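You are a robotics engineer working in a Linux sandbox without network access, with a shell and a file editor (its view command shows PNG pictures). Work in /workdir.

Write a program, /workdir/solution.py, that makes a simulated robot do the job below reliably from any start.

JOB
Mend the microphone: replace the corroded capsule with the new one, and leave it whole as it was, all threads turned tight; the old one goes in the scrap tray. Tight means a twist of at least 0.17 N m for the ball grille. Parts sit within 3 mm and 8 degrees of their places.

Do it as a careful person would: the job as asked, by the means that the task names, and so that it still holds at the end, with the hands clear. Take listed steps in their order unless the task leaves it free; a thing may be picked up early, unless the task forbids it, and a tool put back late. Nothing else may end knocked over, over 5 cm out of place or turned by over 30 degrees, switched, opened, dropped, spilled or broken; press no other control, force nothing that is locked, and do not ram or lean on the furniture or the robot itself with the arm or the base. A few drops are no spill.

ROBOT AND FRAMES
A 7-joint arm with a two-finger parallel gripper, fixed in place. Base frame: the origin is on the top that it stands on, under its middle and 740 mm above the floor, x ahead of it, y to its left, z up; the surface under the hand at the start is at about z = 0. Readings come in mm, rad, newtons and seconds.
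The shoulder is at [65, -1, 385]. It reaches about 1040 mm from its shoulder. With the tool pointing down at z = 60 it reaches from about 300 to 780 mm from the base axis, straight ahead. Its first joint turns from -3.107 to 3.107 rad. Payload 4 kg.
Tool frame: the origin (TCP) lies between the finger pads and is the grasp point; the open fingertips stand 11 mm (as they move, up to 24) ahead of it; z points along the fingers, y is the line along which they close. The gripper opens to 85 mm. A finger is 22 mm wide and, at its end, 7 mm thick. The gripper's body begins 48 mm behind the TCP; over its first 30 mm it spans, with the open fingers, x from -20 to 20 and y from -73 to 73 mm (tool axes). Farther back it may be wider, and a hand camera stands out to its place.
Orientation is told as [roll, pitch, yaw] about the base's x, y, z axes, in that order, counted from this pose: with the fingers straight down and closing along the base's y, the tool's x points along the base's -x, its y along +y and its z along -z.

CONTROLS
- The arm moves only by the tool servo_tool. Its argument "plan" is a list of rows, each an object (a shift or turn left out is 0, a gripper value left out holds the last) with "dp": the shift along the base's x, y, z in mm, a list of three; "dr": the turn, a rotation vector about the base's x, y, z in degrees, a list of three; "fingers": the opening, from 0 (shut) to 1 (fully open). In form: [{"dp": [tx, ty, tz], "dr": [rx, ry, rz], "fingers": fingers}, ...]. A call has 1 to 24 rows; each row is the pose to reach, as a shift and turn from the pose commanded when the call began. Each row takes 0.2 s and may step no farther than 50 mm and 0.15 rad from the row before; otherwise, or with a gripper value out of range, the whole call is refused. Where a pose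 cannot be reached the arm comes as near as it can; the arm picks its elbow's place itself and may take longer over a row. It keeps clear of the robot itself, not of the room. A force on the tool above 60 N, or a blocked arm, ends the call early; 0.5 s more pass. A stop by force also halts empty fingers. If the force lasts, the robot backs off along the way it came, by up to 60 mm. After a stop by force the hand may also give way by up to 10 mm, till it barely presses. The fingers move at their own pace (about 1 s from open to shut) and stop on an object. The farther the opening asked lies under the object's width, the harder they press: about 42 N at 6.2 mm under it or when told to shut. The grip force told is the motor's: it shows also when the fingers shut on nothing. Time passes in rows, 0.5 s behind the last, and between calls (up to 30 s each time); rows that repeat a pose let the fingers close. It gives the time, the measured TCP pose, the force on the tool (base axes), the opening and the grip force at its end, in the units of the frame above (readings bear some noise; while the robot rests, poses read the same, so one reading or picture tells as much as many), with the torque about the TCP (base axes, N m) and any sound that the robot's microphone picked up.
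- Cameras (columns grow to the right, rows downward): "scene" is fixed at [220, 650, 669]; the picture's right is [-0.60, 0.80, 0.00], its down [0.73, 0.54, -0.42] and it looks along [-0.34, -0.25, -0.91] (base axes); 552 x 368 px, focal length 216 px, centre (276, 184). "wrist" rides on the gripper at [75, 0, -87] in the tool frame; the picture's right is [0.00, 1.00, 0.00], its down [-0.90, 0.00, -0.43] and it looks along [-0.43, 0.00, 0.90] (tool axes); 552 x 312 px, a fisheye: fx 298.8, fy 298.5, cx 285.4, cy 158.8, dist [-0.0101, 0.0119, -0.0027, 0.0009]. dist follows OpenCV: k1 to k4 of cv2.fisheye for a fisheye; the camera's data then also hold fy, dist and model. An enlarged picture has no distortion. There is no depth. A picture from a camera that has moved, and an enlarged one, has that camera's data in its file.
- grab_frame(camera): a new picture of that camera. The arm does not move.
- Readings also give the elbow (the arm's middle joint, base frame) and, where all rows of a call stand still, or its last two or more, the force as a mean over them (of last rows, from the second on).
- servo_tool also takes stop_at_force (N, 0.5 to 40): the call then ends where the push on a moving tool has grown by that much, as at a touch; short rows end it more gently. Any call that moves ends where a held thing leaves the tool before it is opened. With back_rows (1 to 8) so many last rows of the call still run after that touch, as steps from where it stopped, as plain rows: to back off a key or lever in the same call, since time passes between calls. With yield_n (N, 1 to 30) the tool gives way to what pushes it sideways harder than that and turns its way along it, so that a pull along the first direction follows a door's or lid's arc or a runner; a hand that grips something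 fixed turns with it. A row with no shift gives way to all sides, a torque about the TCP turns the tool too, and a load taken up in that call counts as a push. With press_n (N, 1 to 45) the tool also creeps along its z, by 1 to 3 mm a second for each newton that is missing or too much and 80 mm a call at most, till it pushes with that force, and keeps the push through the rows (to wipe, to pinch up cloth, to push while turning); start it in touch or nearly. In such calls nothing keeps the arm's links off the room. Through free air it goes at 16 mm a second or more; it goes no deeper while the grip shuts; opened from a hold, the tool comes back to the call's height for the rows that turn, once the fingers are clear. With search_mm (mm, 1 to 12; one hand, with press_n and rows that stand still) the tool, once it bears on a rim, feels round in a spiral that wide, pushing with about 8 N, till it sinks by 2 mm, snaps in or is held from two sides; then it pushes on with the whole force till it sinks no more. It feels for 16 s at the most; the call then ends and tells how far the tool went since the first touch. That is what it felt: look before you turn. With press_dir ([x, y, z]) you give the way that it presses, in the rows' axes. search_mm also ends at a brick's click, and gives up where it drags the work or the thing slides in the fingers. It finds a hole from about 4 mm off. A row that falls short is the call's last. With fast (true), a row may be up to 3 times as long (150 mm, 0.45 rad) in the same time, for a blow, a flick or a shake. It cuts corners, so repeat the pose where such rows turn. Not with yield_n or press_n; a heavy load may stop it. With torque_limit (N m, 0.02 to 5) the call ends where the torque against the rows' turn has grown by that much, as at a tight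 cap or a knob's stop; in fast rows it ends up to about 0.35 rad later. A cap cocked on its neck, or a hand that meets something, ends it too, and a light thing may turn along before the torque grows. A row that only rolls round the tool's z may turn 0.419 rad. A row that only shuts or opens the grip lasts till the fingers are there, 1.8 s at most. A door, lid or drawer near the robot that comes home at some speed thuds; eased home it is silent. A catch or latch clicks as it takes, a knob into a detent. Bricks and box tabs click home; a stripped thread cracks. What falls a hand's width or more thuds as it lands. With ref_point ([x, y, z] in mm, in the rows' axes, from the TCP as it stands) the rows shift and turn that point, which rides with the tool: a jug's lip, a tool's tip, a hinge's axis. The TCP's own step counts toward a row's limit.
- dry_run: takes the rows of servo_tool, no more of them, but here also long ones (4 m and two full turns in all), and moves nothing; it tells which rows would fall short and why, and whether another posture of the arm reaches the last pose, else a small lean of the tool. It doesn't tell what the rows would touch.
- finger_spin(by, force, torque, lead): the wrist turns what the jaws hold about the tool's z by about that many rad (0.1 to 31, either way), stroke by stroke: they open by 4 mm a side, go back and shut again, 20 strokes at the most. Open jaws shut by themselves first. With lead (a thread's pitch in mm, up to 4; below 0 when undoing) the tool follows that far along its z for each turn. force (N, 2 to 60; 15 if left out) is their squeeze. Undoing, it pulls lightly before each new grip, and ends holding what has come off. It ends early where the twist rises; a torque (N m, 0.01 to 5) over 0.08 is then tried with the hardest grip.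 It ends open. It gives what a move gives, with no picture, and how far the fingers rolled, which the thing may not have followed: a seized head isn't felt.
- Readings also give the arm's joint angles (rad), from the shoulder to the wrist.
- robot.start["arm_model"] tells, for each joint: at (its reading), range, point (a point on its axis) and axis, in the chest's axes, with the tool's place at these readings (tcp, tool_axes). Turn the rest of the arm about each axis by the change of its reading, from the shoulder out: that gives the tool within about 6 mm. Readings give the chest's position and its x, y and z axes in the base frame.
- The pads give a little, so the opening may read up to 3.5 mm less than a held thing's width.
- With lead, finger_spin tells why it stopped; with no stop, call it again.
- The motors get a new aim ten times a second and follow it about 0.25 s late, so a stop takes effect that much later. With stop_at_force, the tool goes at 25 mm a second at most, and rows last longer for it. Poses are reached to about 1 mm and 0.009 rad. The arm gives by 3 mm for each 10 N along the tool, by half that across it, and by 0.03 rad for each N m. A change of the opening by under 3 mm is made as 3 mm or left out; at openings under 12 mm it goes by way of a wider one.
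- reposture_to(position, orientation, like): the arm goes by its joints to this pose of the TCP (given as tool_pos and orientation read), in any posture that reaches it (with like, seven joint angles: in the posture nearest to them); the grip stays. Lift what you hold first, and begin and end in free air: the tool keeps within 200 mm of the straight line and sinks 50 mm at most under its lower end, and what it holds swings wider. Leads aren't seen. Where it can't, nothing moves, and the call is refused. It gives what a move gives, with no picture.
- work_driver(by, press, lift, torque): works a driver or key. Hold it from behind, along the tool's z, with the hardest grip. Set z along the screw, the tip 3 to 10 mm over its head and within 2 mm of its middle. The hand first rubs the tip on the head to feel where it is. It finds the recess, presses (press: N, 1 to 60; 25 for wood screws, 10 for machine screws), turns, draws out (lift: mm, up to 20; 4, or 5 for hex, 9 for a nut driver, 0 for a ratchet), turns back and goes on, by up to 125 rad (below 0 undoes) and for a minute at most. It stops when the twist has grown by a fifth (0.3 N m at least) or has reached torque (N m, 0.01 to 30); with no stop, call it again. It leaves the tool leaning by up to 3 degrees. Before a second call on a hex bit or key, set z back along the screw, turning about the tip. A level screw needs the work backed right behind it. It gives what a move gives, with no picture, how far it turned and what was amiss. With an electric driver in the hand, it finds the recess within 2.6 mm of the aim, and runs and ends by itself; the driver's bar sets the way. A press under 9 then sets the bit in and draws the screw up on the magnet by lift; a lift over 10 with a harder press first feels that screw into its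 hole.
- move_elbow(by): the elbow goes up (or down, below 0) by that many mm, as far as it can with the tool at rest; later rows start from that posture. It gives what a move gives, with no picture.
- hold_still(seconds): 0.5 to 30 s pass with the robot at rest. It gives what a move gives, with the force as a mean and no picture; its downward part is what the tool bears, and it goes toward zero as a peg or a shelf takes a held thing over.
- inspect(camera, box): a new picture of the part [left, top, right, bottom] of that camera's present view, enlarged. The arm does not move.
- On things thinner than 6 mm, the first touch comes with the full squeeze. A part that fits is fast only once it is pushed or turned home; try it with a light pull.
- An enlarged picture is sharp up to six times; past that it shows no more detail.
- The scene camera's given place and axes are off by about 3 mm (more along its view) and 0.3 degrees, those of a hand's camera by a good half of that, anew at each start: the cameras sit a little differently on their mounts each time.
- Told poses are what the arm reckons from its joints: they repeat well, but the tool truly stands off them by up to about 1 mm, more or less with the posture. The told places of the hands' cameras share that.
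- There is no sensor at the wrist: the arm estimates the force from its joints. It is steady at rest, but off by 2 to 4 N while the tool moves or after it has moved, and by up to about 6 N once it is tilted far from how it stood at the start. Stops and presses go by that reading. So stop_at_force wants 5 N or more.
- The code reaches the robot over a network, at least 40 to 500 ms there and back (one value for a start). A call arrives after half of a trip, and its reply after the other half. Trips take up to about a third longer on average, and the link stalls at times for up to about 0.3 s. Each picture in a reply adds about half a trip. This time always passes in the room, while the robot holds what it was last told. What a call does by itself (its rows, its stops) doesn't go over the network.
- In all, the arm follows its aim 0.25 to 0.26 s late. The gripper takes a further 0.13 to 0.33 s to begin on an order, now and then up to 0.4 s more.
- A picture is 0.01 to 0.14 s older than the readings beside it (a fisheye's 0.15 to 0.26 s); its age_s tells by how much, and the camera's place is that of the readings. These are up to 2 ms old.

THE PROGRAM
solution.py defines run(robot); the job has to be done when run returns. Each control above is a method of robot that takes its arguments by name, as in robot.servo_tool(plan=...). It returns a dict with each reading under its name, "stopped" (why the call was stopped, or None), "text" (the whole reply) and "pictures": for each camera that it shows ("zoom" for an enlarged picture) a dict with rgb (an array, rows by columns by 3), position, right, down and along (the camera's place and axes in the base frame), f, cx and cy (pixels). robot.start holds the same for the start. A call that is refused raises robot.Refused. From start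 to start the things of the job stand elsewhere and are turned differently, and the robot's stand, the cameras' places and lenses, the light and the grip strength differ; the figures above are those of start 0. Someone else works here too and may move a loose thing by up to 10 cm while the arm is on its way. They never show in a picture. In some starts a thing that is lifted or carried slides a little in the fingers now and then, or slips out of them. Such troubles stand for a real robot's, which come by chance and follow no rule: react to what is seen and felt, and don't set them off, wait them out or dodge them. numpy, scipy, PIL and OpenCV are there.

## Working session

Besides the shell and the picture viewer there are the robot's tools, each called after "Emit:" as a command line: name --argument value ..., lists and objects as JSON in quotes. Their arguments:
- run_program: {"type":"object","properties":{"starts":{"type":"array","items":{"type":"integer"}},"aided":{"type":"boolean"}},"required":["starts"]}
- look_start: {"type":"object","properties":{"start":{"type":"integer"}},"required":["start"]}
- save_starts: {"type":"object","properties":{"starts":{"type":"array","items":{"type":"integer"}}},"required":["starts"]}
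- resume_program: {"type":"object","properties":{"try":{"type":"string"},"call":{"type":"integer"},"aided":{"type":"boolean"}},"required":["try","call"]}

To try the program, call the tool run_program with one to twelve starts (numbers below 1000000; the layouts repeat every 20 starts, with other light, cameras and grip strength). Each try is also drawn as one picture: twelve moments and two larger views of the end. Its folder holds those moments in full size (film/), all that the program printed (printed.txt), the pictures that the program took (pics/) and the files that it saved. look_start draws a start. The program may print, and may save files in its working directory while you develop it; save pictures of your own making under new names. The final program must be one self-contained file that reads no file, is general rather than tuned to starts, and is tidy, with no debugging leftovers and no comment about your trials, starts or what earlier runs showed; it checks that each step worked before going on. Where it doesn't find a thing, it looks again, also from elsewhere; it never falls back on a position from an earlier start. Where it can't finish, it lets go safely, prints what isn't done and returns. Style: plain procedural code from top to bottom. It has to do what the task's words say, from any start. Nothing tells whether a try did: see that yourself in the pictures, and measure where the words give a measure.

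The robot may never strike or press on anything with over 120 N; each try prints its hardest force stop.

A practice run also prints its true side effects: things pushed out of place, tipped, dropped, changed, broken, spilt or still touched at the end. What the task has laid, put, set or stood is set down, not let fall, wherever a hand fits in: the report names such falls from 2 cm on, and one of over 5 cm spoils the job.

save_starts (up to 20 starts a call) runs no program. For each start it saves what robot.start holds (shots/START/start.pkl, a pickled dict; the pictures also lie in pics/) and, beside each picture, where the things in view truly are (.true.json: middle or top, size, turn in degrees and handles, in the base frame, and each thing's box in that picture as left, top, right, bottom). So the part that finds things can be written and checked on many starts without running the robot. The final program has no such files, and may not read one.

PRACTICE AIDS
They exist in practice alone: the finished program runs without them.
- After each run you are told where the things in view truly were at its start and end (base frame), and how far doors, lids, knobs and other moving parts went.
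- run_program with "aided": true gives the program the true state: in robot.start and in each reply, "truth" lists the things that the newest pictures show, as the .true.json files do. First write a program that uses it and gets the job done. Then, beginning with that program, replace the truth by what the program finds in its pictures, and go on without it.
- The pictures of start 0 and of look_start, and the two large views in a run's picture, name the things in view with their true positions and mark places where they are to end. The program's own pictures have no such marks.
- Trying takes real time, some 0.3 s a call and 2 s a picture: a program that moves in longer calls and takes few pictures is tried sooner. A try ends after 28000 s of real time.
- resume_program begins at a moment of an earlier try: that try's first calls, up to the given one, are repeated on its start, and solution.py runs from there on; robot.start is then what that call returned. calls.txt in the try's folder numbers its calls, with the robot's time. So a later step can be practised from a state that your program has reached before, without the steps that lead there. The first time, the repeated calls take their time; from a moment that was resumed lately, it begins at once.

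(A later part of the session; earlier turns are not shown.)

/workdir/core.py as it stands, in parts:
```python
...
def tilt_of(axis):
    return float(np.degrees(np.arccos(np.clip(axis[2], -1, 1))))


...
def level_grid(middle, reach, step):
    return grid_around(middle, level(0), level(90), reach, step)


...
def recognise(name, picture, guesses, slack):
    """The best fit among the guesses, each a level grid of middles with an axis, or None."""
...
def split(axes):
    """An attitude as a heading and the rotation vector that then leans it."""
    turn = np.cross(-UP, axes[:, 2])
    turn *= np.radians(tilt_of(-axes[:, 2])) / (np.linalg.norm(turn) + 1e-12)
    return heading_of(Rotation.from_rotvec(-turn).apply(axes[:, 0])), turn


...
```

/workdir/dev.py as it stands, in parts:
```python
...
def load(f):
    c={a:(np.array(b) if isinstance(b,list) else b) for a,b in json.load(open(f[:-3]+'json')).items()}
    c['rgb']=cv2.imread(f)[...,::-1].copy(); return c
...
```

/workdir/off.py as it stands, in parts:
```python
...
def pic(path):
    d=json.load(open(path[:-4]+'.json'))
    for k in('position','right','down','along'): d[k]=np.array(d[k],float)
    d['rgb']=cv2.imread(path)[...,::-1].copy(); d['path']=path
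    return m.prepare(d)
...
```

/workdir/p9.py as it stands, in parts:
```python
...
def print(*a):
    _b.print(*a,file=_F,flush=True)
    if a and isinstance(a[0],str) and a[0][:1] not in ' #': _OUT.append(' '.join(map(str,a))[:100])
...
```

```bash
cd /workdir; python3 - <<'E'
import glob,re,numpy as np
rows=[]
for f in sorted(glob.glob('runs/*/dev.txt')):
    t=open(f).read(); run=f.split('/')[1]
    pops=re.findall(r'\| pop  \[([-\d.]+), ([-\d.]+), ([-\d.]+)\]',t)
    b={}
    for n,z,tz in re.findall(r'top#\d+ (grille|filter|old capsule|new capsule) \[ *[-\d.]+ +[-\d.]+ +([-\d.]+) *\] tilt [\d.]+ sh [\d.]+ \| true \(\[[-\d.]+, [-\d.]+, ([-\d.]+)\]',t):
        if float(tz)=={'grille':145,'filter':143}.get(n,131): b.setdefault(n,[]).append(round(float(z)-float(tz),1))
    if pops: print(run,'reach %.0f'%np.hypot(float(pops[0][0])-60,float(pops[0][1])),'lead',round(float(pops[0][2])-151),{k[:3]:v for k,v in b.items()})
E
```

```text
032_start20 reach 576 lead 25 {'gri': [-0.4], 'fil': [0.8, 0.6, 0.5, 0.6, 0.4, 0.8, 1.3, 0.7, 1.3, 1.4, 0.9, 1.1, 1.1, 1.0, 1.0, 1.0, 0.9, 1.0, 0.9, 0.9], 'old': [0.1], 'new': [0.1]}
032_start21 reach 523 lead 16 {'gri': [0.6, 0.6], 'fil': [1.1, 1.2], 'old': [1.1], 'new': [0.9]}
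032_start22 reach 507 lead 8 {'gri': [-1.0], 'fil': [-0.4, -0.1, 0.4, 0.8, 0.9, 0.5, 1.0, 0.4, 0.5, 0.5, 0.7, 0.7, 0.6, 0.6, 0.7, 0.3, 0.1, 0.5, 0.5, 0.4, 0.6, 0.4, 1.1, 0.3], 'old': [-0.3, -0.5], 'new': [-0.7, 0.5]}
032_start26 reach 592 lead 16 {'gri': [-0.4, 0.1], 'fil': [0.2, 0.6], 'old': [0.2], 'new': [-0.1]}
032_start27 reach 589 lead 27 {'gri': [-2.0], 'fil': [-0.1, -0.4], 'old': [-1.2]}
032_start29 reach 574 lead 12 {'gri': [-0.3], 'fil': [1.7, 1.4], 'old': [1.1, 0.8]}
033_start40 reach 577 lead 24 {'gri': [0.3, 0.4], 'fil': [1.2, 1.1], 'old': [0.5], 'new': [0.4]}
033_start43 reach 575 lead 10 {'gri': [-0.2, -0.1], 'fil': [0.7, 0.9], 'old': [0.6], 'new': [0.5]}
039_start11 reach 430 lead 12 {'gri': [-0.2, -0.5], 'fil': [0.6, 0.2], 'old': [0.5, 0.2], 'new': [0.1]}
042_start20 reach 578 lead 27 {'gri': [-0.3], 'fil': [1.0, 0.6, 0.6], 'old': [0.4], 'new': [0.2, 1.1]}
042_start22 reach 507 lead 8 {'gri': [-0.7, -0.7], 'fil': [0.1, 0.4], 'old': [0.4], 'new': [0.0]}
042_start29 reach 574 lead 12 {'gri': [0.1, 0.4], 'fil': [1.4, 1.0, 1.4], 'old': [0.9], 'new': [0.4]}
042_start33 reach 581 lead 10 {'gri': [-0.1, 0.0], 'fil': [0.8, 0.9, 1.0, 1.1], 'old': [0.5], 'new': [0.4]}
042_start36 reach 573 lead 16 {'gri': [-0.6, -0.7], 'fil': [-0.1, 0.6, 0.5, 0.0], 'old': [0.6, 0.5], 'new': [-0.1]}
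042_start39 reach 525 lead 13 {'gri': [0.0, 0.3], 'fil': [1.0, 1.9, 1.1, 0.9], 'old': [0.8], 'new': [0.2]}
051_start1002 reach 504 lead 12 {'gri': [-0.2, -0.1], 'fil': [0.3, 0.7], 'old': [0.3], 'new': [0.5]}
051_start1005 reach 531 lead 17 {'gri': [-0.4, -0.5], 'fil': [0.5, 0.4], 'old': [0.4, 0.0], 'new': [0.0]}
051_start1008 reach 585 lead 35 {'gri': [0.5, 0.3], 'fil': [1.9, 1.7], 'old': [1.2], 'new': [1.4]}
051_start1011 reach 428 lead 9 {'gri': [-1.2, -1.2], 'fil': [-0.7, -0.2], 'old': [-0.8], 'new': [-0.6]}
051_start1012 reach 561 lead 16 {'gri': [0.4, 0.1], 'fil': [0.9, 0.6], 'new': [1.4]}
051_start1014 reach 480 lead 14 {'gri': [0.0], 'fil': [1.4, 0.7, 1.3, 1.4, 0.9, 1.1, 1.0, 1.4], 'old': [0.9, 0.9], 'new': [0.9]}
051_start1017 reach 481 lead 12 {'gri': [0.4], 'fil': [1.9, 1.4], 'old': [1.0]}
051_start1018 reach 589 lead 12 {'gri': [-0.3, -0.1], 'fil': [0.9, 0.8, 0.7, 0.5], 'old': [1.1, 0.5], 'new': [0.2, 1.1, 1.3]}
051_start1027 reach 588 lead 11 {'gri': [-0.5, -0.5], 'fil': [0.4, 0.2], 'old': [-0.3], 'new': [0.0]}
051_start1061 reach 523 lead 13 {'gri': [0.4, 0.4], 'fil': [1.0, 0.8], 'old': [1.1, 1.0], 'new': [1.1]}
051_start1089 reach 573 lead 10 {'gri': [-0.4, 0.2], 'fil': [0.2, 0.6], 'old': [1.3, 0.2], 'new': [0.4, 1.5]}
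051_start1376 reach 573 lead 17 {'gri': [-0.7], 'fil': [0.3, 0.1, 0.7, 0.8, 0.8], 'old': [0.1], 'new': [0.0]}
057_start2001 reach 523 lead 12 {'gri': [0.5], 'fil': [0.9], 'old': [0.8], 'new': [0.9]}
057_start2011 reach 431 lead 14 {'gri': [1.3], 'fil': [2.3], 'old': [1.9], 'new': [2.1, 1.9, 2.2, 2.2, 2.3, 2.1]}
```

```bash
cd /workdir; python3 - <<'E'
import sys,os; sys.path.insert(0,'/workdir')
from off import *
for st,mic in ((2001,(580,0)),(2011,(368,297))):
    d='runs/056_start%d'%st; mic=np.array([*mic,0.])
    calls=[l.split() for l in open(d+'/calls.txt')]
    runs=''.join(c[-1][0] for c in calls)
    import re
    print(st,[len(x) for x in re.findall('s{12,}',runs)])
    fs=sorted(glob.glob(d+'/pics/*_zoom.png'),key=lambda f:int(os.path.basename(f).split('_')[0]))
    for f in fs:
        j=json.load(open(f[:-4]+'.json')); seat=mic+m.UP*131; v=seat-np.array(j['position'])
        if not 150<np.linalg.norm(v)<185: continue
        p=pic(f)
        for name in ('old capsule','new capsule'):
            r=m.recognise(name,p,[(m.level_grid(seat,4.,2.),m.UP)],(3,3,4,2,2,.05))
            if r and r.share>.8: print('  ',os.path.basename(f),name,(r.middle-seat).round(1),round(m.tilt_of(r.axis),1),round(r.share,2))
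E
```

```text
2001 [15, 18, 14, 19, 13, 16, 13, 19]
   067_zoom.png old capsule [ 2.  -0.2  1.1] 0.4 0.88
   083_zoom.png old capsule [2.6 0.2 0.6] 0.2 0.98
   195_zoom.png new capsule [ 2.4 -0.4  2.3] 0.1 0.98
   215_zoom.png new capsule [ 2.5 -0.2  1. ] 0.1 0.98
   218_zoom.png new capsule [ 2.6 -0.1  1.2] 0.1 0.99
   298_zoom.png new capsule [ 2.7 -0.3  2.5] 0.1 0.99
   318_zoom.png new capsule [ 2.4 -0.2  1.1] 0.1 0.99
   321_zoom.png new capsule [ 2.4 -0.4  1.1] 0.2 0.99
   393_zoom.png new capsule [ 2.2 -0.2  2.4] 0.1 0.96
   410_zoom.png new capsule [ 3.4 -0.1  1.2] 0.2 0.97
   413_zoom.png new capsule [ 2.4 -0.2  1. ] 0.2 0.96
   484_zoom.png new capsule [ 2.4 -0.1  2.3] 0.1 0.98
   505_zoom.png new capsule [ 2.2 -0.2  1. ] 0.1 0.99
   554_zoom.png new capsule [ 2.4 -0.3  1.5] 0.1 0.9
2011 [16, 14, 15, 16, 14, 15, 15, 17, 13, 15, 16, 17, 14, 14, 13, 15, 13, 17]
   086_zoom.png old capsule [-1.3  0.   2.2] 0.4 0.97
   208_zoom.png new capsule [-1.2 -0.2  3.1] 0.4 0.97
   224_zoom.png new capsule [-1.2  0.3  2.3] 0.4 0.96
   227_zoom.png new capsule [-1.2  0.3  2.4] 0.4 0.95
   300_zoom.png new capsule [-1.3  0.1  3. ] 0.4 0.96
   318_zoom.png new capsule [-1.4  0.2  2.1] 0.3 0.94
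   321_zoom.png new capsule [-1.2  0.3  2.1] 0.3 0.96
   463_zoom.png new capsule [-1.1  0.2  2.9] 0.4 0.96
   480_zoom.png new capsule [-1.3  0.3  2.2] 0.3 0.96
   483_zoom.png new capsule [-1.4  0.4  2. ] 0.3 0.95
   558_zoom.png new capsule [-1.5 -0.1  3.2] 0.3 0.96
   577_zoom.png new capsule [-1.3  0.2  2.2] 0.3 0.95
   580_zoom.png new capsule [-1.4  0.1  2.1] 0.3 0.97
   652_zoom.png new capsule [-1.1 -0.2  3.3] 0.4 0.97
   668_zoom.png new capsule [-1.2 -0.   2.1] 0.3 0.96
   671_zoom.png new capsule [-1.4  0.4  1.9] 0.3 0.97
   747_zoom.png new capsule [-1.   0.3  3.1] 0.4 0.96
   766_zoom.png new capsule [-1.3  0.1  2.1] 0.3 0.94
   769_zoom.png new capsule [-1.4  0.3  2.4] 0.3 0.95
   839_zoom.png new capsule [-1.3 -0.1  3.2] 0.3 0.97
   855_zoom.png new capsule [-1.3  0.2  2.2] 0.3 0.94
   858_zoom.png new capsule [-1.5  0.2  2. ] 0.3 0.95
   928_zoom.png new capsule [-1.2  0.3  3.2] 0.3 0.95
   944_zoom.png new capsule [-1.1  0.3  2.2] 0.3 0.94
   947_zoom.png new capsule [-1.7  0.3  1.8] 0.3 0.93
   1018_zoom.png new capsule [-1.4  0.3  3. ] 0.4 0.97
   1036_zoom.png new capsule [-1.4  0.2  1.9] 0.3 0.96
```

```bash
cd /workdir; ls; cat mk.sh; wc -l p1.py p2.py p3.py p4.py; sh mk.sh final; cmp solution.py old/final_c.py && echo same
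```

```text
core.py
dev.py
drop.py
kin.py
lib.py
m.py
mk.sh
off.py
old
p1.py
p2.py
p3.py
p4.py
p8.py
p9.py
pics
pr.sh
runs
shots
solution.py
start0
stress.py
t1.py
t2.py
t3.py
t4.py
tile.py
verify.py
vlog.py
cd /workdir
cat p1.py p2.py p3.py p4.py > core.py
if [ "$1" = final ]; then cp core.py solution.py; else cat core.py p9.py $1 > solution.py; fi
python3 -c "import ast;ast.parse(open('/workdir/solution.py').read())"
  223 p1.py
  203 p2.py
  603 p3.py
  729 p4.py
 1758 total
same
```

```bash
cd /workdir; cat p1.py
```

```text
"""Replace a vocal microphone's capsule and close the microphone again.

Lengths are in mm and angles in degrees, in the base frame unless said otherwise.
A part's pose is its middle and its axis, the unit vector toward its top end.
The hand's attitude is a heading (where its camera side points) and a lean
(about the closing line; above 0 the hand's body leans to the camera side).
"""
from types import SimpleNamespace

import cv2
import numpy as np
from scipy import ndimage
from scipy.optimize import least_squares
from scipy.spatial.transform import Rotation

UP = np.array([0.0, 0.0, 1.0])
TOOL_DOWN = np.diag([-1.0, 1.0, -1.0])
SHOULDER = np.array([60.0, 0.0, 385.0])
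LINKS = (420.8, 314.3, 310.0)   # upper arm, forearm, and from the wrist to the TCP
WRIST_REACH = 712.0             # from the shoulder to the wrist, short of a straight elbow
WORKING = (0.5, 1.32, 1.32)     # shoulder, elbow and wrist angles (rad): the hand down, over the table
STANDING = (0.0, 0.5, 1.2)      # the same with the whole arm raised
MAST_BEARING = 124.0            # of the robot's own mast, from the shoulder
ARM_RADIUS = 70.0               # round the arm's middle line, a margin included

# A shelf hangs over the back of the bench, on braces that slope down to the wall.
BENCH_DEPTH = 880.0             # from the bench's front edge to the wall
SHELF_DEPTH = 220.0
SHELF_HEIGHT = 700.0
BRACE_HEIGHT = 560.0

# Colours as log(red/green), log(blue/green) and log brightness less the mat's: mean, spread.
COLOURS = {
    "mat": ((0.0, 0.0, -0.2), (0.06, 0.06, 0.7)),
    "foam": ((0.2, 0.17, -0.5), (0.08, 0.08, 0.5)),
    "black": ((0.18, 0.15, -1.1), (0.11, 0.11, 0.45)),
    "hollow": ((0.18, 0.15, -1.75), (0.12, 0.12, 0.7)),
    "steel": ((0.2, 0.15, 0.2), (0.1, 0.1, 0.6)),
    "mesh": ((0.2, 0.15, -0.1), (0.1, 0.1, 0.8)),
    "blue": ((-0.25, 0.7, -0.35), (0.3, 0.25, 0.6)),
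    "rust": ((0.55, -0.25, -0.4), (0.2, 0.25, 0.7)),
    "olive": ((0.25, -0.3, -0.6), (0.17, 0.25, 0.7)),
    "brass": ((0.5, -0.9, 0.0), (0.2, 0.5, 0.8)),
    "maroon": ((0.85, 0.15, -0.6), (0.35, 0.15, 0.7)),
}
MAIN_COLOURS = {"new capsule": "blue", "old capsule": "rust", "filter": "foam", "grille": "mesh", "socket": "brass"}


def capsule_profile(shell, band, face):
    return [(0, -18.5, "black", 0), (7.9, -18.5, "black", 1), (8.9, -17.5, "black", 0),
            (8.9, -6.6, shell, 0), (11.9, -6.6, shell, 1), (11.9, -2.5, band, 1), (11.9, 8.4, shell, 1),
            (11.9, 17.3, face, 1), (10.9, 18.5, face, 1), (0, 18.5, None, 0)]


# The parts are turned bodies. A profile lists (radius, height over the middle, colour of the
# surface from there on, whether a line shows there) from the bottom up.
PROFILES = {
    "new capsule": capsule_profile("steel", "blue", "steel"),
    "old capsule": capsule_profile("olive", "rust", "rust"),
    "filter": [(0, -12, "black", 0), (12.5, -12, "foam", 1), (16.1, -12, "foam", 0),
               (16.1, 9.2, "foam", 0), (14.3, 11.8, "foam", 0), (0, 11.8, None, 0)],
    "grille": [(0, -27, "hollow", 0), (17.5, -27, "steel", 1), (20.5, -27, "steel", 0),
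               (20.5, -18, "mesh", 1), (23.5, -11, "mesh", 0), (25.3, -3.5, "black", 0),
               (26, -3.5, "black", 1), (26, 4.2, "black", 1), (25.3, 4.2, "mesh", 0),
               (23.5, 11, "mesh", 0), (18.5, 20, "mesh", 0), (10, 25, "mesh", 0), (0, 27, None, 0)],
    "socket": [(0, -10, "maroon", 0), (20.5, -10, "maroon", 0), (20.5, -5.7, "maroon", 0),
               (19.8, -5, "maroon", 0), (16.5, -5, "brass", 0), (16.5, -0.5, "brass", 1),
               (16, 0, "brass", 0), (9.7, 0, "black", 1), (0, 0, None, 0)],
}

# How each part is gripped: its width, how far under that the fingers are sent, the point of its
# axis that is taken, how far that lies ahead of the TCP, and the tilts at which it rests steadily.
CAPSULE_GRIP = SimpleNamespace(width=24.0, squeeze=85.0, point=4.5, ahead=15.0, rests=(0, 90, 180))
GRIPS = {
    "new capsule": CAPSULE_GRIP,
    "old capsule": CAPSULE_GRIP,
    "filter": SimpleNamespace(width=32.2, squeeze=1.7, point=2.0, ahead=12.0, rests=(0, 90, 180)),
    "grille": SimpleNamespace(width=52.0, squeeze=85.0, point=0.0, ahead=2.0, rests=(0, 77, 90, 107, 122, 145, 164, 180)),
}

# The height of each part's middle in the microphone as it stands in its holder.
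SEATS = {"socket": 124.0, "old capsule": 131.0, "new capsule": 131.0, "filter": 143.0, "grille": 145.0}

THREAD_PITCH = 1.0
TIGHTEN_TO = 0.45       # N m, well over the 0.17 asked for
SURVEY_HEIGHT = 330.0
CELL = 2.5              # of the maps of the table
MAP_REACH = 500.0       # from the microphone to the maps' edges
ATTEMPTS = 40
TIME_LIMIT = 2400.0     # seconds


class Unfinished(Exception):
    """The job cannot go on."""


class Setback(Exception):
    """A step went wrong in a way that a new attempt may mend."""


# ---------------------------------------------------------------- geometry

def unit(v):
    return v / np.linalg.norm(v, axis=-1, keepdims=True)


def level(heading):
    return np.array([np.cos(np.radians(heading)), np.sin(np.radians(heading)), 0.0])


def heading_of(v):
    return float(np.degrees(np.arctan2(v[1], v[0])))


def tilt_of(axis):
    return float(np.degrees(np.arccos(np.clip(axis[2], -1, 1))))


def axis_at(heading, tilt):
    return level(heading) * np.sin(np.radians(tilt)) + UP * np.cos(np.radians(tilt))


def wrap(angle):
    return (angle + 180.0) % 360.0 - 180.0


def flat(p):
    return np.array([p[0], p[1], 0.0])


def axes_around(axis):
    """Rows: two directions across the axis, and the axis."""
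    across = unit(np.cross(axis, UP if abs(axis[2]) < 0.7 else [1.0, 0.0, 0.0]))
    return np.array([across, np.cross(axis, across), axis])


def project(picture, points):
    d = np.asarray(points) - picture["position"]
    x, y, z = d @ picture["right"], d @ picture["down"], d @ picture["along"]
    if picture.get("model") == "fisheye":
        off = np.hypot(x, y) + 1e-9
        angle = np.arctan2(off, z)
        scale = angle * np.polyval([*picture["dist"][::-1], 1.0], angle ** 2) / off
    else:
        scale = 1.0 / np.maximum(z, 1e-3)
    return np.stack([picture["cx"] + picture["f"] * x * scale,
                     picture["cy"] + picture.get("fy", picture["f"]) * y * scale], -1)


def sample(image, pixels):
    """The image's values at these pixels, and which of them lie inside it."""
    height, width = image.shape[:2]
    u, v = pixels[..., 0], pixels[..., 1]
    inside = (u >= 0) & (u <= width - 1) & (v >= 0) & (v <= height - 1)
    count = u.size
    grid = np.zeros((-(-count // 1024) * 1024, 2), np.float32)
    grid[:count] = np.clip(pixels.reshape(-1, 2), -1, 2000)
    values = cv2.remap(image, grid.reshape(-1, 1024, 2), None, cv2.INTER_LINEAR,
                       borderMode=cv2.BORDER_REPLICATE)
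    return values.reshape(len(grid), -1)[:count].reshape(u.shape + image.shape[2:]), inside


# ---------------------------------------------------------------- the parts' shapes

def corners(name):
    return np.array([row[:2] for row in PROFILES[name]], float)


def seated_top(name):
    return SEATS[name] + corners(name)[-1, 1]


def size_of(name):
    return float(np.linalg.norm(corners(name), axis=1).max())


def rest_height(name, axis):
    """How high the middle lies when the part touches the table with its axis so."""
    r, h = corners(name).T
    return float(np.max(r * np.hypot(axis[0], axis[1]) - h * axis[2]))


def in_sight(name, points, eye):
    """Which points of the part its own body does not hide (all in the part's axes)."""
    r, h = corners(name).T
    steps = np.array([0.7, 1.5, 2.5, 4, 6, 9, 13, 18, 24, 32])
    ray = points[:, None] + unit(eye - points)[:, None] * steps[:, None]
    radius = np.interp(ray[..., 2], h + 1e-6 * np.arange(len(h)), r, left=0, right=0)
    return ~np.any(np.hypot(ray[..., 0], ray[..., 1]) < radius - 0.1, axis=1)


def ring(radius, height, angles):
    return np.stack(np.broadcast_arrays(radius * np.cos(angles), radius * np.sin(angles), height), -1)


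def facing(start, end, points, eye):
    """Whether the surface between two profile corners faces the eye at these points."""
    normal = (unit(points * [1, 1, 0]) * (end[1] - start[1]) + UP * (start[0] - end[0]))
    return np.sum(normal * (eye - points), axis=1) > 0


def outline(name, eye):
    """Points and tangents of the lines that the part shows to the eye, in its own axes."""
    profile, shape = PROFILES[name], corners(name)
    points, tangents = [], []
    for i in range(1, len(shape) - 1):
        angles = np.linspace(0, 2 * np.pi, int(shape[i, 0] * 4), endpoint=False)
        circle = ring(*shape[i], angles)
        below, above = facing(shape[i - 1], shape[i], circle, eye), facing(shape[i], shape[i + 1], circle, eye)
        shows = (below | above) if profile[i][3] else (below != above)
        points.append(circle[shows])
        tangents.append(ring(1.0, 0.0, angles[shows] + np.pi / 2))
        (r0, h0), (r1, h1) = shape[i], shape[i + 1]
        if h1 - h0 > 2:
            t = np.linspace(0.1, 0.9, int((h1 - h0) / 1.5))
            cosine = (r0 + (r1 - r0) / (h1 - h0) * (eye[2] - h0)) / (np.hypot(eye[0], eye[1]) + 1e-9)
            for side in (-1, 1) if abs(cosine) < 1 else ():
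                angle = np.arctan2(eye[1], eye[0]) + side * np.arccos(cosine)
                points.append(ring(r0 + (r1 - r0) * t, h0 + (h1 - h0) * t, angle))
                tangents.append(np.tile(unit(ring(r1 - r0, h1 - h0, angle)), (len(t), 1)))
    points, tangents = np.concatenate(points), np.concatenate(tangents)
    seen = in_sight(name, points, eye)
    return points[seen], tangents[seen]
```

```bash
cd /workdir; cat p4.py
```

```text
# ---------------------------------------------------------------- picking up and setting down

def grip_point(name, place, axes, margin):
    """The TCP's place for gripping the part, with the fingertips this far over what it rests on."""
    grip = GRIPS[name]
    point = place.middle + place.axis * grip.point * (abs(place.axis @ axes[:, 1]) < 0.7)
    lowest = place.middle[2] - rest_height(name, place.axis) + margin
    ahead = tip_length(grip.width) + (lowest + 11 * abs(axes[2, 0]) - point[2]) / -axes[2, 2]
    return point - axes[:, 2] * np.clip(ahead, grip.ahead, tip_length(grip.width) - 2)


def width_across(name, axis):
    """The part's width between the fingers, with its axis given in the tool's axes."""
    sideways = np.array([np.hypot(axis[0], axis[2]), 0.0, axis[1]])
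    return rest_height(name, sideways) + rest_height(name, -sideways)


def weigh(job, heights, points, p, heading, lean, leeway=0.0):
    """The option of holding the hand so, with a cost: infinite where it would not reach, would
    come lower than the relief by more than the leeway, or would bring the arm near the shelf."""
    axes, wound = attitude(heading, lean), abs(wrap(heading - bearing(p)))
    option, extent = SimpleNamespace(p=p, heading=heading, lean=lean, axes=axes, cost=np.inf), stretch(p, axes)
    if wound > (150 if abs(lean) < 10 else 100) or not (290 if leeway else 370) < extent < WRIST_REACH:
        return option
    room = headroom(job, heights, points, p, axes)
    if room.min() < -leeway:
        return option
    spare = min(shelf_room(job, p + UP * over, axes) for over in (0, 70))
    if spare > 20:
        failures = sum(np.linalg.norm(flat(p - q)) < 30 and angle_between(axes, a) < 25 for q, a in job.shunned)
        option.cost = (max(0, 30 - room.min()) / 10 + np.sqrt(np.sum(room < 0)) * 2 + max(0, 90 - spare) / 20
                       + max(0, abs(extent - 570) - 90) / 40 + max(0, 370 - extent) / 10 + wound / 100 + 2 * failures)
    return option


def cheapest(job, options):
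    """The best of the options that the arm can get to, or None."""
    tried = []
    for option in sorted((o for o in options if np.isfinite(o.cost)), key=lambda o: o.cost):
        if len(tried) < 12 and all(np.linalg.norm(option.p - t.p) > 45 or angle_between(option.axes, t.axes) > 20
                                   for t in tried):
            if in_reach(job, option.p, option.axes):
                return option
            tried.append(option)
    return None


def turning_attitudes(axis):
    """The headings and leans from which a part that is not upright can be turned toward upright."""
    half = min(tilt_of(axis), 90.0) / 2
    return [(heading_of(axis), half), (heading_of(axis) + 180, -half)]


def choose_grip(job, name, place, aim):
    """The way to take a resting part, or None. The aim is 'straight' (from right above), 'turn'
    (so that it can be set down more upright) or 'any', for which the fingers may close on it
    askew and feel their way down beside low things."""
    leans = {"straight": [0], "turn": [45, -45], "any": [0, 20, -20, 40, -40]}[aim]
    standing = not 8 < tilt_of(place.axis) < 172
    first = bearing(place.middle) if standing else heading_of(place.axis)
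    attitudes = [(first + turn, lean) for turn in range(0, 360, 15) for lean in leans]
    if aim == "turn" and not standing:
        attitudes = turning_attitudes(place.axis)
    fits = [(18, 2.5)]
    if aim == "any":
        fits = [(spare, margin) for spare in (18, 10) for margin in (2.5, 0.35 * GRIPS[name].width)]
    heights, options = relief(job, without=name), []
    for heading, lean in attitudes:
        axes = attitude(heading, lean)
        width, askew = width_across(name, axes.T @ place.axis), abs(place.axis @ axes[:, 1])
        for spare, margin in fits if name == "grille" or not 0.52 < askew < 0.96 else ():
            option = weigh(job, heights, hull(width + spare), grip_point(name, place, axes, margin),
                           heading, lean, 22.0 * (aim == "any"))
            option.cost += abs(lean) / 20 + (lean > 0) + 3 * (askew > 0.2) + (18 - spare + margin) / 3
            option.opening, option.margin = width + spare, margin
            options.append(option)
    return cheapest(job, options)


def close_on(job, name, place):
    """Shuts the fingers on the part and notes how it sits in them: they square up all but the
    round grille. The foam filter is only pinched."""
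    axis = job.axes.T @ place.axis
    if name != "grille" or abs(axis[1]) < 0.2:
        axis = unit(axis * ([0, 1, 0] if abs(axis[1]) > 0.7 else [1, 0, 1]))
    width, middle = width_across(name, axis), job.axes.T @ (place.middle - job.tcp) * [1, 0, 1]
    if not -11 < fingers(job, width - max(GRIPS[name].squeeze, 3.0 * (name in job.stack))) - width < 4:
        let_go(job)
        job.lost = name
        raise Setback(f"the fingers missed the {name}")
    job.held = SimpleNamespace(name=name, middle=middle, axis=axis, width=width, bias=None)


def pick_up(job, name, upright):
    """Finds the part and takes it. With upright, the grip is one from right above if it stands
    on its foot and else one that can turn it; returns whether it is the former."""
    for _ in range(24):
        place = whereabouts(job, name)
        stands = tilt_of(place.axis) < 8
        wanted = choose_grip(job, name, place, "straight" if stands else "turn") if upright else None
        grip = wanted or choose_grip(job, name, place, "any")
        seen = None
        if grip:
            fingers(job, grip.opening)
            travel(job, grip.p + UP * (24 + grip.opening / 2), grip.axes)
            seen = see_resting(job, name, place.middle)
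        if seen is None:
            job.shunned += [(grip.p, grip.axes)] if grip else []
            del job.places[name]
            continue
        job.places[name] = seen
        job.searches.pop(name, None)
        if np.linalg.norm(seen.middle - place.middle) > 6 or seen.axis @ place.axis < np.cos(np.radians(7)):
            continue
        turn = wrap(heading_of(seen.axis) - heading_of(place.axis)) if 30 < tilt_of(seen.axis) < 150 else 0.0
        axes = attitude(grip.heading + turn, grip.lean)
        target = grip_point(name, seen, axes, grip.margin)
        line_up(job, target + UP * (10 + grip.opening / 2), axes)
        if feel(job, target, 7.0) > 3:
            job.shunned.append((target, axes))
            move(job, job.tcp + UP * 40)
            continue
        close_on(job, name, seen)
        job.vacated |= hidden_by(job, name)
        del job.places[name]
        check_held(job)
        move(job, job.tcp + UP * 25, step=10.0)
        return bool(wanted) and stands
    raise Setback(f"the {name} could not be taken")


def resting_lean(job):
    """The lean that brings the held part to the most upright way of resting within easy reach."""
    axis = job.held.axis
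    if abs(axis[1]) > 0.19:
        return 0.0
    in_hand = np.degrees(np.arctan2(axis[0], -axis[2]))
    leans = [wrap(side * tilt - in_hand) for tilt in GRIPS[job.held.name].rests for side in (1, -1)]
    return next((lean for lean in leans if abs(lean) < 53), min(leans, key=abs))


def touchdown(job, spot, axes):
    """The TCP's place at which the held part rests on this spot."""
    return spot + UP * rest_height(job.held.name, axes @ job.held.axis) - axes @ job.held.middle


def turning_cost(job, heights, points, spot, axis):
    """What it will cost to take the held part up again for turning, if it is laid down so or a little off."""
    name = job.held.name
    place = SimpleNamespace(middle=spot + UP * rest_height(name, axis), axis=axis)
    return min(max(weigh(job, heights, points, grip_point(name, place, attitude(heading + off, lean), 2.5) - UP * 6,
                         heading + off, lean).cost for off in (-7, 7)) + (lean > 0)
               for heading, lean in turning_attitudes(axis))


def choose_spot(job):
    """The way to set the held part on a roomy bare spot near the microphone. The round grille
    is rather kept from the bench's front edge."""
    heights, lean = relief(job), resting_lean(job)
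    room = ndimage.distance_transform_edt(heights == 0) * CELL
    spots, room = job.cells[::6, ::6].reshape(-1, 3), room[::6, ::6].ravel()
    reach = np.linalg.norm(spots - flat(SHOULDER), axis=1)
    costs = (np.linalg.norm(spots - job.mic, axis=1) + 0.3 * np.linalg.norm(spots - flat(job.tcp), axis=1)
             + 4 * np.maximum(0, 85 - room) + 2.5 * np.maximum(0, abs(reach - 560) - 50)) / 25
    if job.held.name == "grille":
        costs += np.maximum(0, (spots - job.mic) @ job.wall.normal) / 40
    costs[(room < 45) | (reach < 400) | (reach > 690)] = np.inf
    points, options, least = hull(job.reading["gripper_width"] + 18, job.held), [], np.inf
    for index in np.argsort(costs)[:min(400, np.isfinite(costs).sum())]:
        if costs[index] > least + 1.5:
            break
        spot = spots[index]
        for heading in bearing(spot) + np.arange(-135, 136, 15):
            option = weigh(job, heights, points, touchdown(job, spot, attitude(heading, lean)), heading, lean)
            option.cost, option.spot = option.cost + costs[index], spot
            axis = option.axes @ job.held.axis
            if np.isfinite(option.cost) and 30 < tilt_of(axis) < 150:
                option.cost += min(turning_cost(job, heights, points, spot, axis), 25.0)
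            options.append(option)
            least = min(least, option.cost)
    best = cheapest(job, options)
    if best is None:
        raise Setback(f"no room is seen on the table for the {job.held.name}")
    return best


def is_bare(job, spot):
    """Whether the hand camera shows mat at the spot, beside the held part and the fingers."""
    picture = snapshot(job)
    points = level_grid(spot, 36.0, 4.0)
    rays = unit(points - picture["position"]) @ job.axes
    tint, inside = sample(picture["tint"], project(picture, points))
    shown = inside & (rays[:, 0] / rays[:, 2] > -0.42)
    return np.sum(shown & (likeness(tint, "mat") < 0.2)) < 12


def put_down(job, spot, axes):
    """Lowers the held part onto the spot and lets go there, unless something is in the way."""
    name = job.held.name
    move(job, touchdown(job, spot, axes) + UP * 10, axes)
    if feel(job, touchdown(job, spot, axes) - UP * (1.0 if name == "filter" else 3.0), 5.0, 6.0) > 10:
        job.shunned.append((job.tcp, axes))
        move(job, job.tcp + UP * 40)
        return False
    middle, axis = held_pose(job)
    axis = UP if tilt_of(axis) < 15 else axis
    job.places[name] = SimpleNamespace(middle=flat(middle) + UP * (spot[2] + rest_height(name, axis)), axis=axis)
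    let_go(job)
    move(job, job.tcp + UP * 45, step=15.0)
    return True


def set_down(job):
    """Sets the held part on a free spot of the table, as upright as this grip allows. Each way
    that was tried counts against choosing it again, so the same regrasp does not go on for ever."""
    for _ in range(4):
        option = choose_spot(job)
        job.shunned.append((option.p, option.axes))
        travel(job, option.p + UP * 70, option.axes)
        if is_bare(job, option.spot):
            move(job, option.p + UP * 18, option.axes, 20.0)
            check_held(job)
            if put_down(job, option.spot, attitude(option.heading, resting_lean(job))):
                return
        survey(job)
    raise Setback(f"the {job.held.name} could not be set down")


def pick_upright(job, name):
    """Ends holding the part from right above, after standing it on its foot if need be."""
    for _ in range(6):
        if pick_up(job, name, upright=True):
            return
        set_down(job)
    raise Setback(f"the {name} could not be stood upright")


# ---------------------------------------------------------------- the scrap tray

def over_tray(job, point, margin=8.0):
    return bool(job.tray) and cv2.pointPolygonTest(job.tray.box, tuple(map(float, point[:2])), True) > margin


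def go_over_tray(job):
    """Finds the tray and takes the hand over it, leaning where the tray is far; returns that attitude."""
    for further in (None, (), (), [job.mic + 240 * level(bearing(job.mic) + turn) for turn in (90, 270, 0)], ()):
        if job.tray is None and further is not None:
            survey(job, further)
        if job.tray is None:
            continue
        middle, heights = job.tray.middle, relief(job, without="old capsule")
        points = hull(GRIPS["old capsule"].width + 16, job.held)
        options = []
        for heading in bearing(middle) + np.arange(-135, 136, 15):
            for lean in (0, -15, -30, -45, 15, 30):
                axes = attitude(heading, lean)
                p = touchdown(job, middle + UP * 5, axes) if job.held else middle + UP * 45
                options.append(weigh(job, heights, points, p, heading, lean))
                options[-1].cost += abs(lean) / 20
        option = cheapest(job, options)
        if option is None:
            raise Setback("the hand cannot get into the scrap tray")
        travel(job, option.p - option.axes[:, 2] * 150, option.axes)
        job.tray = spot_tray(snapshot(job), middle)
        if job.tray and np.linalg.norm(job.tray.middle - middle) < 12:
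            return option.axes
        job.tray = None
    raise Setback("the scrap tray is nowhere to be seen")


def put_in_tray(job):
    """Sets the held part down on the scrap tray's floor."""
    axes = go_over_tray(job)
    floor = job.tray.middle + UP * 4
    move(job, touchdown(job, floor, axes) + UP * 32, axes, 25.0)
    check_held(job)
    if not put_down(job, floor, axes):
        raise Setback("something is in the way in the scrap tray")


def is_in_tray(job):
    """Whether the hand camera shows the old capsule within the tray's walls."""
    go_over_tray(job)
    seen = see_resting(job, "old capsule", job.tray.middle + UP * 16, 45.0)
    if seen:
        job.places["old capsule"] = seen
    return bool(seen) and over_tray(job, seen.middle)


# ---------------------------------------------------------------- finding the microphone

def sight_grille(job, picture, reach):
    """One sighting of the grille for the calibration: where the camera was and where it saw it."""
    seen = see_seated(job, "grille", reach, picture, height_slack=2.0)
    if seen:
        job.sightings.append((picture["position"], job.axes, seen.middle - picture["position"]))
    return seen


def calibrate(job):
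    """Solves for the microphone's axis and the hand camera's mounting error from the sightings."""
    def misses(x):
        grille, turn = np.array([x[0], x[1], SEATS["grille"]]), Rotation.from_rotvec(x[5:])
        terms = [x[2:5] / 1.8, x[5:] / np.radians(0.2)]
        for eye, axes, sight in job.sightings:
            sight = axes @ turn.apply(axes.T @ sight)
            miss = eye + axes @ x[2:5] + sight - grille
            terms += [np.cross(miss, unit(sight)) / (0.0015 * np.linalg.norm(sight)),
                      [miss @ unit(sight) / (1e-4 * sight @ sight)]]
< truncated lines 312-323 >
...orted(found, key=lambda lead: -lead[0])[:3]]

    first = bearing(job.tcp)
    yield from ranked(job.robot.start["pictures"].values())
    for turn in (0, 25, -25):
        yield from ranked(look_further(job, SHOULDER + 480 * level(first + turn)))


def find_microphone(job):
    """Finds the microphone, calibrates the hand camera on its grille and maps the table."""
    if job.stack:
        return
    for job.mic in holder_leads(job):
        job.sightings = []
        straighten(job, job.mic)
        side = 1 if job.reading["joint angles"][6] > 0 else -1
        move(job, lookout(job.mic), attitude(bearing(job.mic) + side * 135))
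        seen = sight_grille(job, close_up(job, job.mic + UP * SEATS["grille"], 85), 50.0)
        if seen:
            job.mic = flat(seen.middle)
            break
    else:
        raise Unfinished("the microphone is nowhere to be seen")
    pictures = []
    for picture in look_round(job, job.mic):
        sight_grille(job, picture, 6.0)
        pictures.append(picture)
    for turn, back in ((-135, 0), (-45, 55), (45, 0), (135, 55)):
        heading = bearing(job.mic) + side * turn
        move(job, job.mic + UP * 205 - level(heading) * back, attitude(heading))
        sight_grille(job, close_up(job, job.mic + UP * SEATS["grille"], 38), 6.0)
    if len(job.sightings) < 6:
        raise Setback("the grille cannot be made out")
    calibrate(job)
    map_table(job, pictures)
    find_wall(job)
    job.stack = ["socket", "old capsule", "filter", "grille"]
    for place in candidates(job, "new capsule")[:1]:
        job.places["new capsule"] = place


# ---------------------------------------------------------------- work at the microphone

def work_attitude(job, lean=0.0):
    return attitude(bearing(job.mic), lean)


def hover(job, name):
    """Holds the open hand over the part's seat."""
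    fingers(job, GRIPS[name].width + 22)
    travel(job, job.mic + UP * (SEATS[name] + 65), work_attitude(job))
    raise_elbow(job)


def sits(job, name, seen, play):
    """Whether the part was seen upright on the microphone's axis, at most this far over its seat."""
    return (bool(seen) and tilt_of(seen.axis) < 6.5 and -2.5 < seen.middle[2] - SEATS[name] < play
            and np.linalg.norm(flat(seen.middle) - job.mic) < 3.5)


def is_home(job, name):
    hover(job, name)
    return sits(job, name, see_on_top(job, name), 1.8)


def check_top(job, name):
    """Looks for the part on the microphone; notes it as seated, or as a loose part if it is askew."""
    seen = see_on_top(job, name)
    if sits(job, name, seen, 2.5 if name == "filter" else 5.5):
        job.stack.append(name)
    elif seen:
        job.places[name] = seen
    return bool(seen)


def grip_seated(job, name):
    """Takes hold of the uppermost part on the microphone."""
    hover(job, name)
    seen = see_on_top(job, name)
    if seen is None:
        raise Setback(f"the {name} is not to be seen on the microphone")
    if name != "filter" and sits(job, name, seen, 1.2):
        job.mic = flat(seen.middle)
    target = job.mic + UP * (seen.middle[2] + GRIPS[name].point + GRIPS[name].ahead)
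    line_up(job, target + UP * 30, work_attitude(job))
    if feel(job, target, 7.0) > 3:
        raise Setback(f"the fingers do not get round the {name}")
    close_on(job, name, seen)


def thrust(job, distance, give=0.3):
    """Shifts the aim up or down. Under load the arm also gives along its length, so the aim
    moves that way too, which keeps the force upright."""
    return nudge(job, (UP + give * level(bearing(job.mic))) * distance)


def comes_free(job):
    """Tries the gripped part with a light pull and returns whether it came along."""
    rest = job.reading["force"][2]
    for pulled in np.arange(1.5, 12.1, 1.5):
        if rest - thrust(job, 1.5, 0.15)["force"][2] > 11:
            thrust(job, -pulled, 0.15)
            return False
    return True


def unscrew(job):
    """Turns the gripped grille till it has come off its thread. Once it has been turned it may
    merely lie there, so a light pull then comes first."""
    if job.loosened and comes_free(job):
        return
    held, job.held, job.loosened = job.held, None, True
    for _ in range(5):
        stopped = act(job, "finger_spin", by=-31, force=40, lead=-THREAD_PITCH)["stopped"]
        if stopped:
            break
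    if "come off" not in (stopped or ""):
        raise Setback("the grille does not come off its thread")
    held.middle, held.axis, held.bias, job.held = UP * 4, -UP, np.zeros(3), held


def pull_capsule(job):
    """Pulls the gripped capsule out of its snap fit."""
    start, rest, pulled = job.tcp[2], job.reading["force"][2], 0.0
    job.heard = ""
    while "pop" not in job.heard and (job.tcp[2] < start + 3 or rest - job.reading["force"][2] > 8):
        pulled += 2.5
        if thrust(job, 2.5, 0.15)["stopped"] or rest - job.reading["force"][2] > 54 or pulled > 55:
            thrust(job, -pulled, 0.15)
            let_go(job)
            raise Setback("the capsule does not come out")
    line_up(job, job.mic + UP * (start + 9), work_attitude(job))


def take_off(job):
    """Takes the uppermost part off the microphone and ends holding it."""
    name = job.stack[-1]
    grip_seated(job, name)
    if name == "grille":
        unscrew(job)
    elif name != "filter":
        pull_capsule(job)
    job.stack.pop()
    foot = held_pose(job)[0][2] + corners(name)[0, 1]
    move(job, job.tcp + UP * (seated_top(job.stack[-1]) + 12 - foot), step=8.0)
    check_held(job)


def bring_over(job):
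    """Brings the held part's foot onto the microphone's axis, just over the part that it goes on.
    For the close fits that part is sighted first, from the same posture."""
    name, under = job.held.name, job.stack[-1]

    def pose(gap):
        axes = work_attitude(job, resting_lean(job))
        return job.mic + UP * (seated_top(under) + gap - corners(name)[0, 1]) - axes @ job.held.middle, axes

    if name != "grille":
        travel(job, *pose(55))
        raise_elbow(job)
        check_held(job)
        seen = see_seated(job, under)
        if seen is None:
            raise Setback(f"the {under} is not to be seen on the microphone")
        job.mic = flat(seen.middle)
    travel(job, *pose(14))
    raise_elbow(job)
    check_held(job)
    if abs(resting_lean(job)) > 12:
        raise Setback(f"the {name} has turned in the fingers")
    line_up(job, *pose(4))


def sink(job):
    """Lowers the held part till a touch and returns how far over its seat it then is."""
    seat, foam = SEATS[job.held.name], job.held.name == "filter"
    depth = 0.0 if foam else 2.0
    feel(job, job.tcp + UP * (seat - depth - held_pose(job)[0][2]), 5.0 if foam else 7.0, depth + 4.5)
    check_held(job)
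    return held_pose(job)[0][2] - seat


def seat_held(job):
    """Lowers the held part onto its seat, lifting it and aiming anew where it catches on the rim."""
    name = job.held.name
    near = 10.0 if name == "filter" else 5.5
    for _ in range(3):
        bring_over(job)
        over = sink(job)
        if over > near:
            if name != "filter":
                act(job, "servo_tool", plan=[{}] * 3, press_n=10, search_mm=3)
            over = sink(job)
        if over < near:
            return
        move(job, job.tcp + UP * 35, step=10.0)
    raise Setback(f"the {name} does not go onto its seat")


def put_on(job, name):
    """Leaves the part upright on its seat, not yet pressed or turned home."""
    if name in job.stack:
        return
    pick_upright(job, name)
    job.heard = ""
    seat_held(job)
    let_go(job)
    job.lost = name
    hover(job, name)
    if check_top(job, name):
        job.lost = None
    if name not in job.stack:
        raise Setback(f"the {name} does not sit right")


def press_capsule(job):
    """Pushes the capsule home with the shut fingertips; returns whether it snapped in."""
    top = seated_top("new capsule") + tip_length(0)
    travel(job, job.mic + UP * (top + 14), work_attitude(job))
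    fingers(job, 0)
    for _ in range(2):
        if "snap" in job.heard:
            break
        line_up(job, job.mic + UP * (top + 8), work_attitude(job))
        feel(job, job.mic + UP * (top - 3), 6.0, 6.0)
        rest, pushed = job.reading["force"][2], 0.0
        while "snap" not in job.heard and job.reading["force"][2] - rest < 50 and pushed < 60:
            pushed += 2.5
            if thrust(job, -2.5)["stopped"]:
                break
        thrust(job, pushed)
        move(job, job.mic + UP * (top + 14), step=10.0)
    return "snap" in job.heard


def twist_held(job):
    """Grips the grille hard and returns the twist with which it resists being turned further."""
    fingers(job, 0)
    rest, twist = job.reading["wrist_torque"][2], 0.0
    for _ in range(20):
        twist = nudge(job, (0, 0, 0), (0, 0, -0.5))["wrist_torque"][2] - rest
        if twist > TIGHTEN_TO:
            break
    fingers(job, GRIPS["grille"].width + 22)
    return twist


def screw_on(job):
    """Turns the gripped grille down its thread, gently at first in case it is crossed, and
    tightens it; returns the twist measured at the end."""
    job.held = None
    if act(job, "finger_spin", by=11, force=20, torque=0.08, lead=THREAD_PITCH)["stopped"]:
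        return 0.0
    for _ in range(5):
        if act(job, "finger_spin", by=31, force=20, torque=TIGHTEN_TO, lead=THREAD_PITCH)["stopped"]:
            twist = twist_held(job)
            if twist > TIGHTEN_TO:
                return twist
    return 0.0


# ---------------------------------------------------------------- the job's steps
# Each step returns at once if its work is done, so after a setback they are all gone through again.

def open_microphone(job):
    for name in ("grille", "filter"):
        if name in job.places and job.places[name].middle[2] > SEATS["socket"] and not job.snapped:
            pick_up(job, name, upright=False)
            set_down(job)
        elif "old capsule" in job.stack and job.stack[-1] == name:
            take_off(job)
            set_down(job)


def scrap_old_capsule(job):
    if job.scrapped:
        return
    for name in ("grille", "filter", "new capsule"):
        if name in job.places and over_tray(job, job.places[name].middle, -size_of(name)):
            pick_up(job, name, upright=False)
            set_down(job)
    if "old capsule" in job.stack:
        take_off(job)
    elif not over_tray(job, whereabouts(job, "old capsule").middle):
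        pick_up(job, "old capsule", upright=False)
    if job.held:
        put_in_tray(job)
    job.scrapped = is_in_tray(job)
    if not job.scrapped:
        job.lost = "old capsule"
        raise Setback("the old capsule is not to be seen in the tray")


def fit_new_capsule(job):
    if job.snapped:
        return
    put_on(job, "new capsule")
    job.snapped = press_capsule(job) and is_home(job, "new capsule")
    if not job.snapped:
        take_off(job)
        raise Setback("the new capsule did not snap in")


def fit_filter(job):
    put_on(job, "filter")


def fit_grille(job):
    put_on(job, "grille")
    grip_seated(job, "grille")
    twist = screw_on(job)
    if twist < TIGHTEN_TO or not is_home(job, "grille"):
        take_off(job)
        raise Setback("the grille did not screw home")
    print(f"The grille holds a twist of {twist:.2f} N m.")


def withdraw(job):
    """Sets down what is still held, lets go of anything else and takes the hand up."""
    if job.held:
        move(job, job.tcp + UP * 30, step=10.0)
        set_down(job)
    elif job.reading["grip_force"] > 5:
        let_go(job)
    try:
        rise(job)
    except Setback:
        if job.tcp[2] < 200:
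            raise
    if job.tcp[2] < SURVEY_HEIGHT - 40 or abs(job.reading["joint angles"][2]) > 1.2:
        straighten(job, job.mic)


def take_stock(job):
    """Looks again at the microphone and the table, and for a part that has gone astray."""
    if not job.stack:
        return
    job.searches = {}
    job.places.pop(job.lost, None)
    travel(job, job.mic + UP * 250, work_attitude(job))
    if job.lost and job.lost not in job.stack and check_top(job, job.lost):
        job.lost = None
    elif job.stack[-1] != "socket" and not see_on_top(job, job.stack[-1]) and see_seated(job, job.stack[-2]):
        job.lost = job.stack.pop()
    survey(job)
    if job.lost and job.lost not in job.stack:
        for place in candidates(job, job.lost)[:1]:
            job.places[job.lost] = place
    job.lost = None


STEPS = [("find the microphone", find_microphone),
         ("take off the grille and the pop filter", open_microphone),
         ("put the old capsule in the scrap tray", scrap_old_capsule),
         ("fit the new capsule", fit_new_capsule),
         ("put the pop filter back", fit_filter),
         ("screw the grille tight", fit_grille)]


def begin(robot):
    """What the program knows as it goes."""
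    job = SimpleNamespace(
        robot=robot,
        heard="",                   # sounds since they were last cleared
        camera_error=np.zeros(6),   # shift and turn of the hand camera on its mount
        stack=[],                   # the parts on the microphone, from the bottom up
        places={},                  # the poses of the loose parts
        held=None,                  # the part in the fingers and its pose in the tool's axes
        lost=None,                  # the part to look for after a setback
        searches={},                # the searches under way, by part
        shunned=[],                 # poses of the hand that were tried before
        pictures=[],                # of the last survey
        once_clear=np.zeros((int(2 * MAP_REACH / CELL) + 1,) * 2, bool),
        wall=None, tray=None, loosened=False, scrapped=False, snapped=False)
    note(job, robot.start)
    job.mic = flat(job.tcp)
    picture = robot.start["pictures"]["wrist"]
    job.lens = with_camera(picture, job.axes.T @ (picture["position"] - job.tcp), job.axes.T @ camera_axes(picture))
    return job


def run(robot):
    job, done = begin(robot), 0
    for attempt in range(ATTEMPTS):
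        try:
            if attempt:
                withdraw(job)
                take_stock(job)
            for done, (_, step) in enumerate(STEPS):
                step(job)
            done = len(STEPS)
            break
        except (Setback, robot.Refused) as setback:
            print(f"Setback: {setback}.")
            if job.reading["clock"] > TIME_LIMIT:
                break
        except Unfinished as reason:
            print(f"Stopped: {reason}.")
            break
    for _ in range(3):
        try:
            withdraw(job)
            break
        except (Setback, Unfinished, robot.Refused) as reason:
            print(f"The hand did not withdraw: {reason}.")
    left = [what for what, _ in STEPS[done:]]
    print(f"Not done: {'; '.join(left)}." if left else "The microphone is mended.")
```

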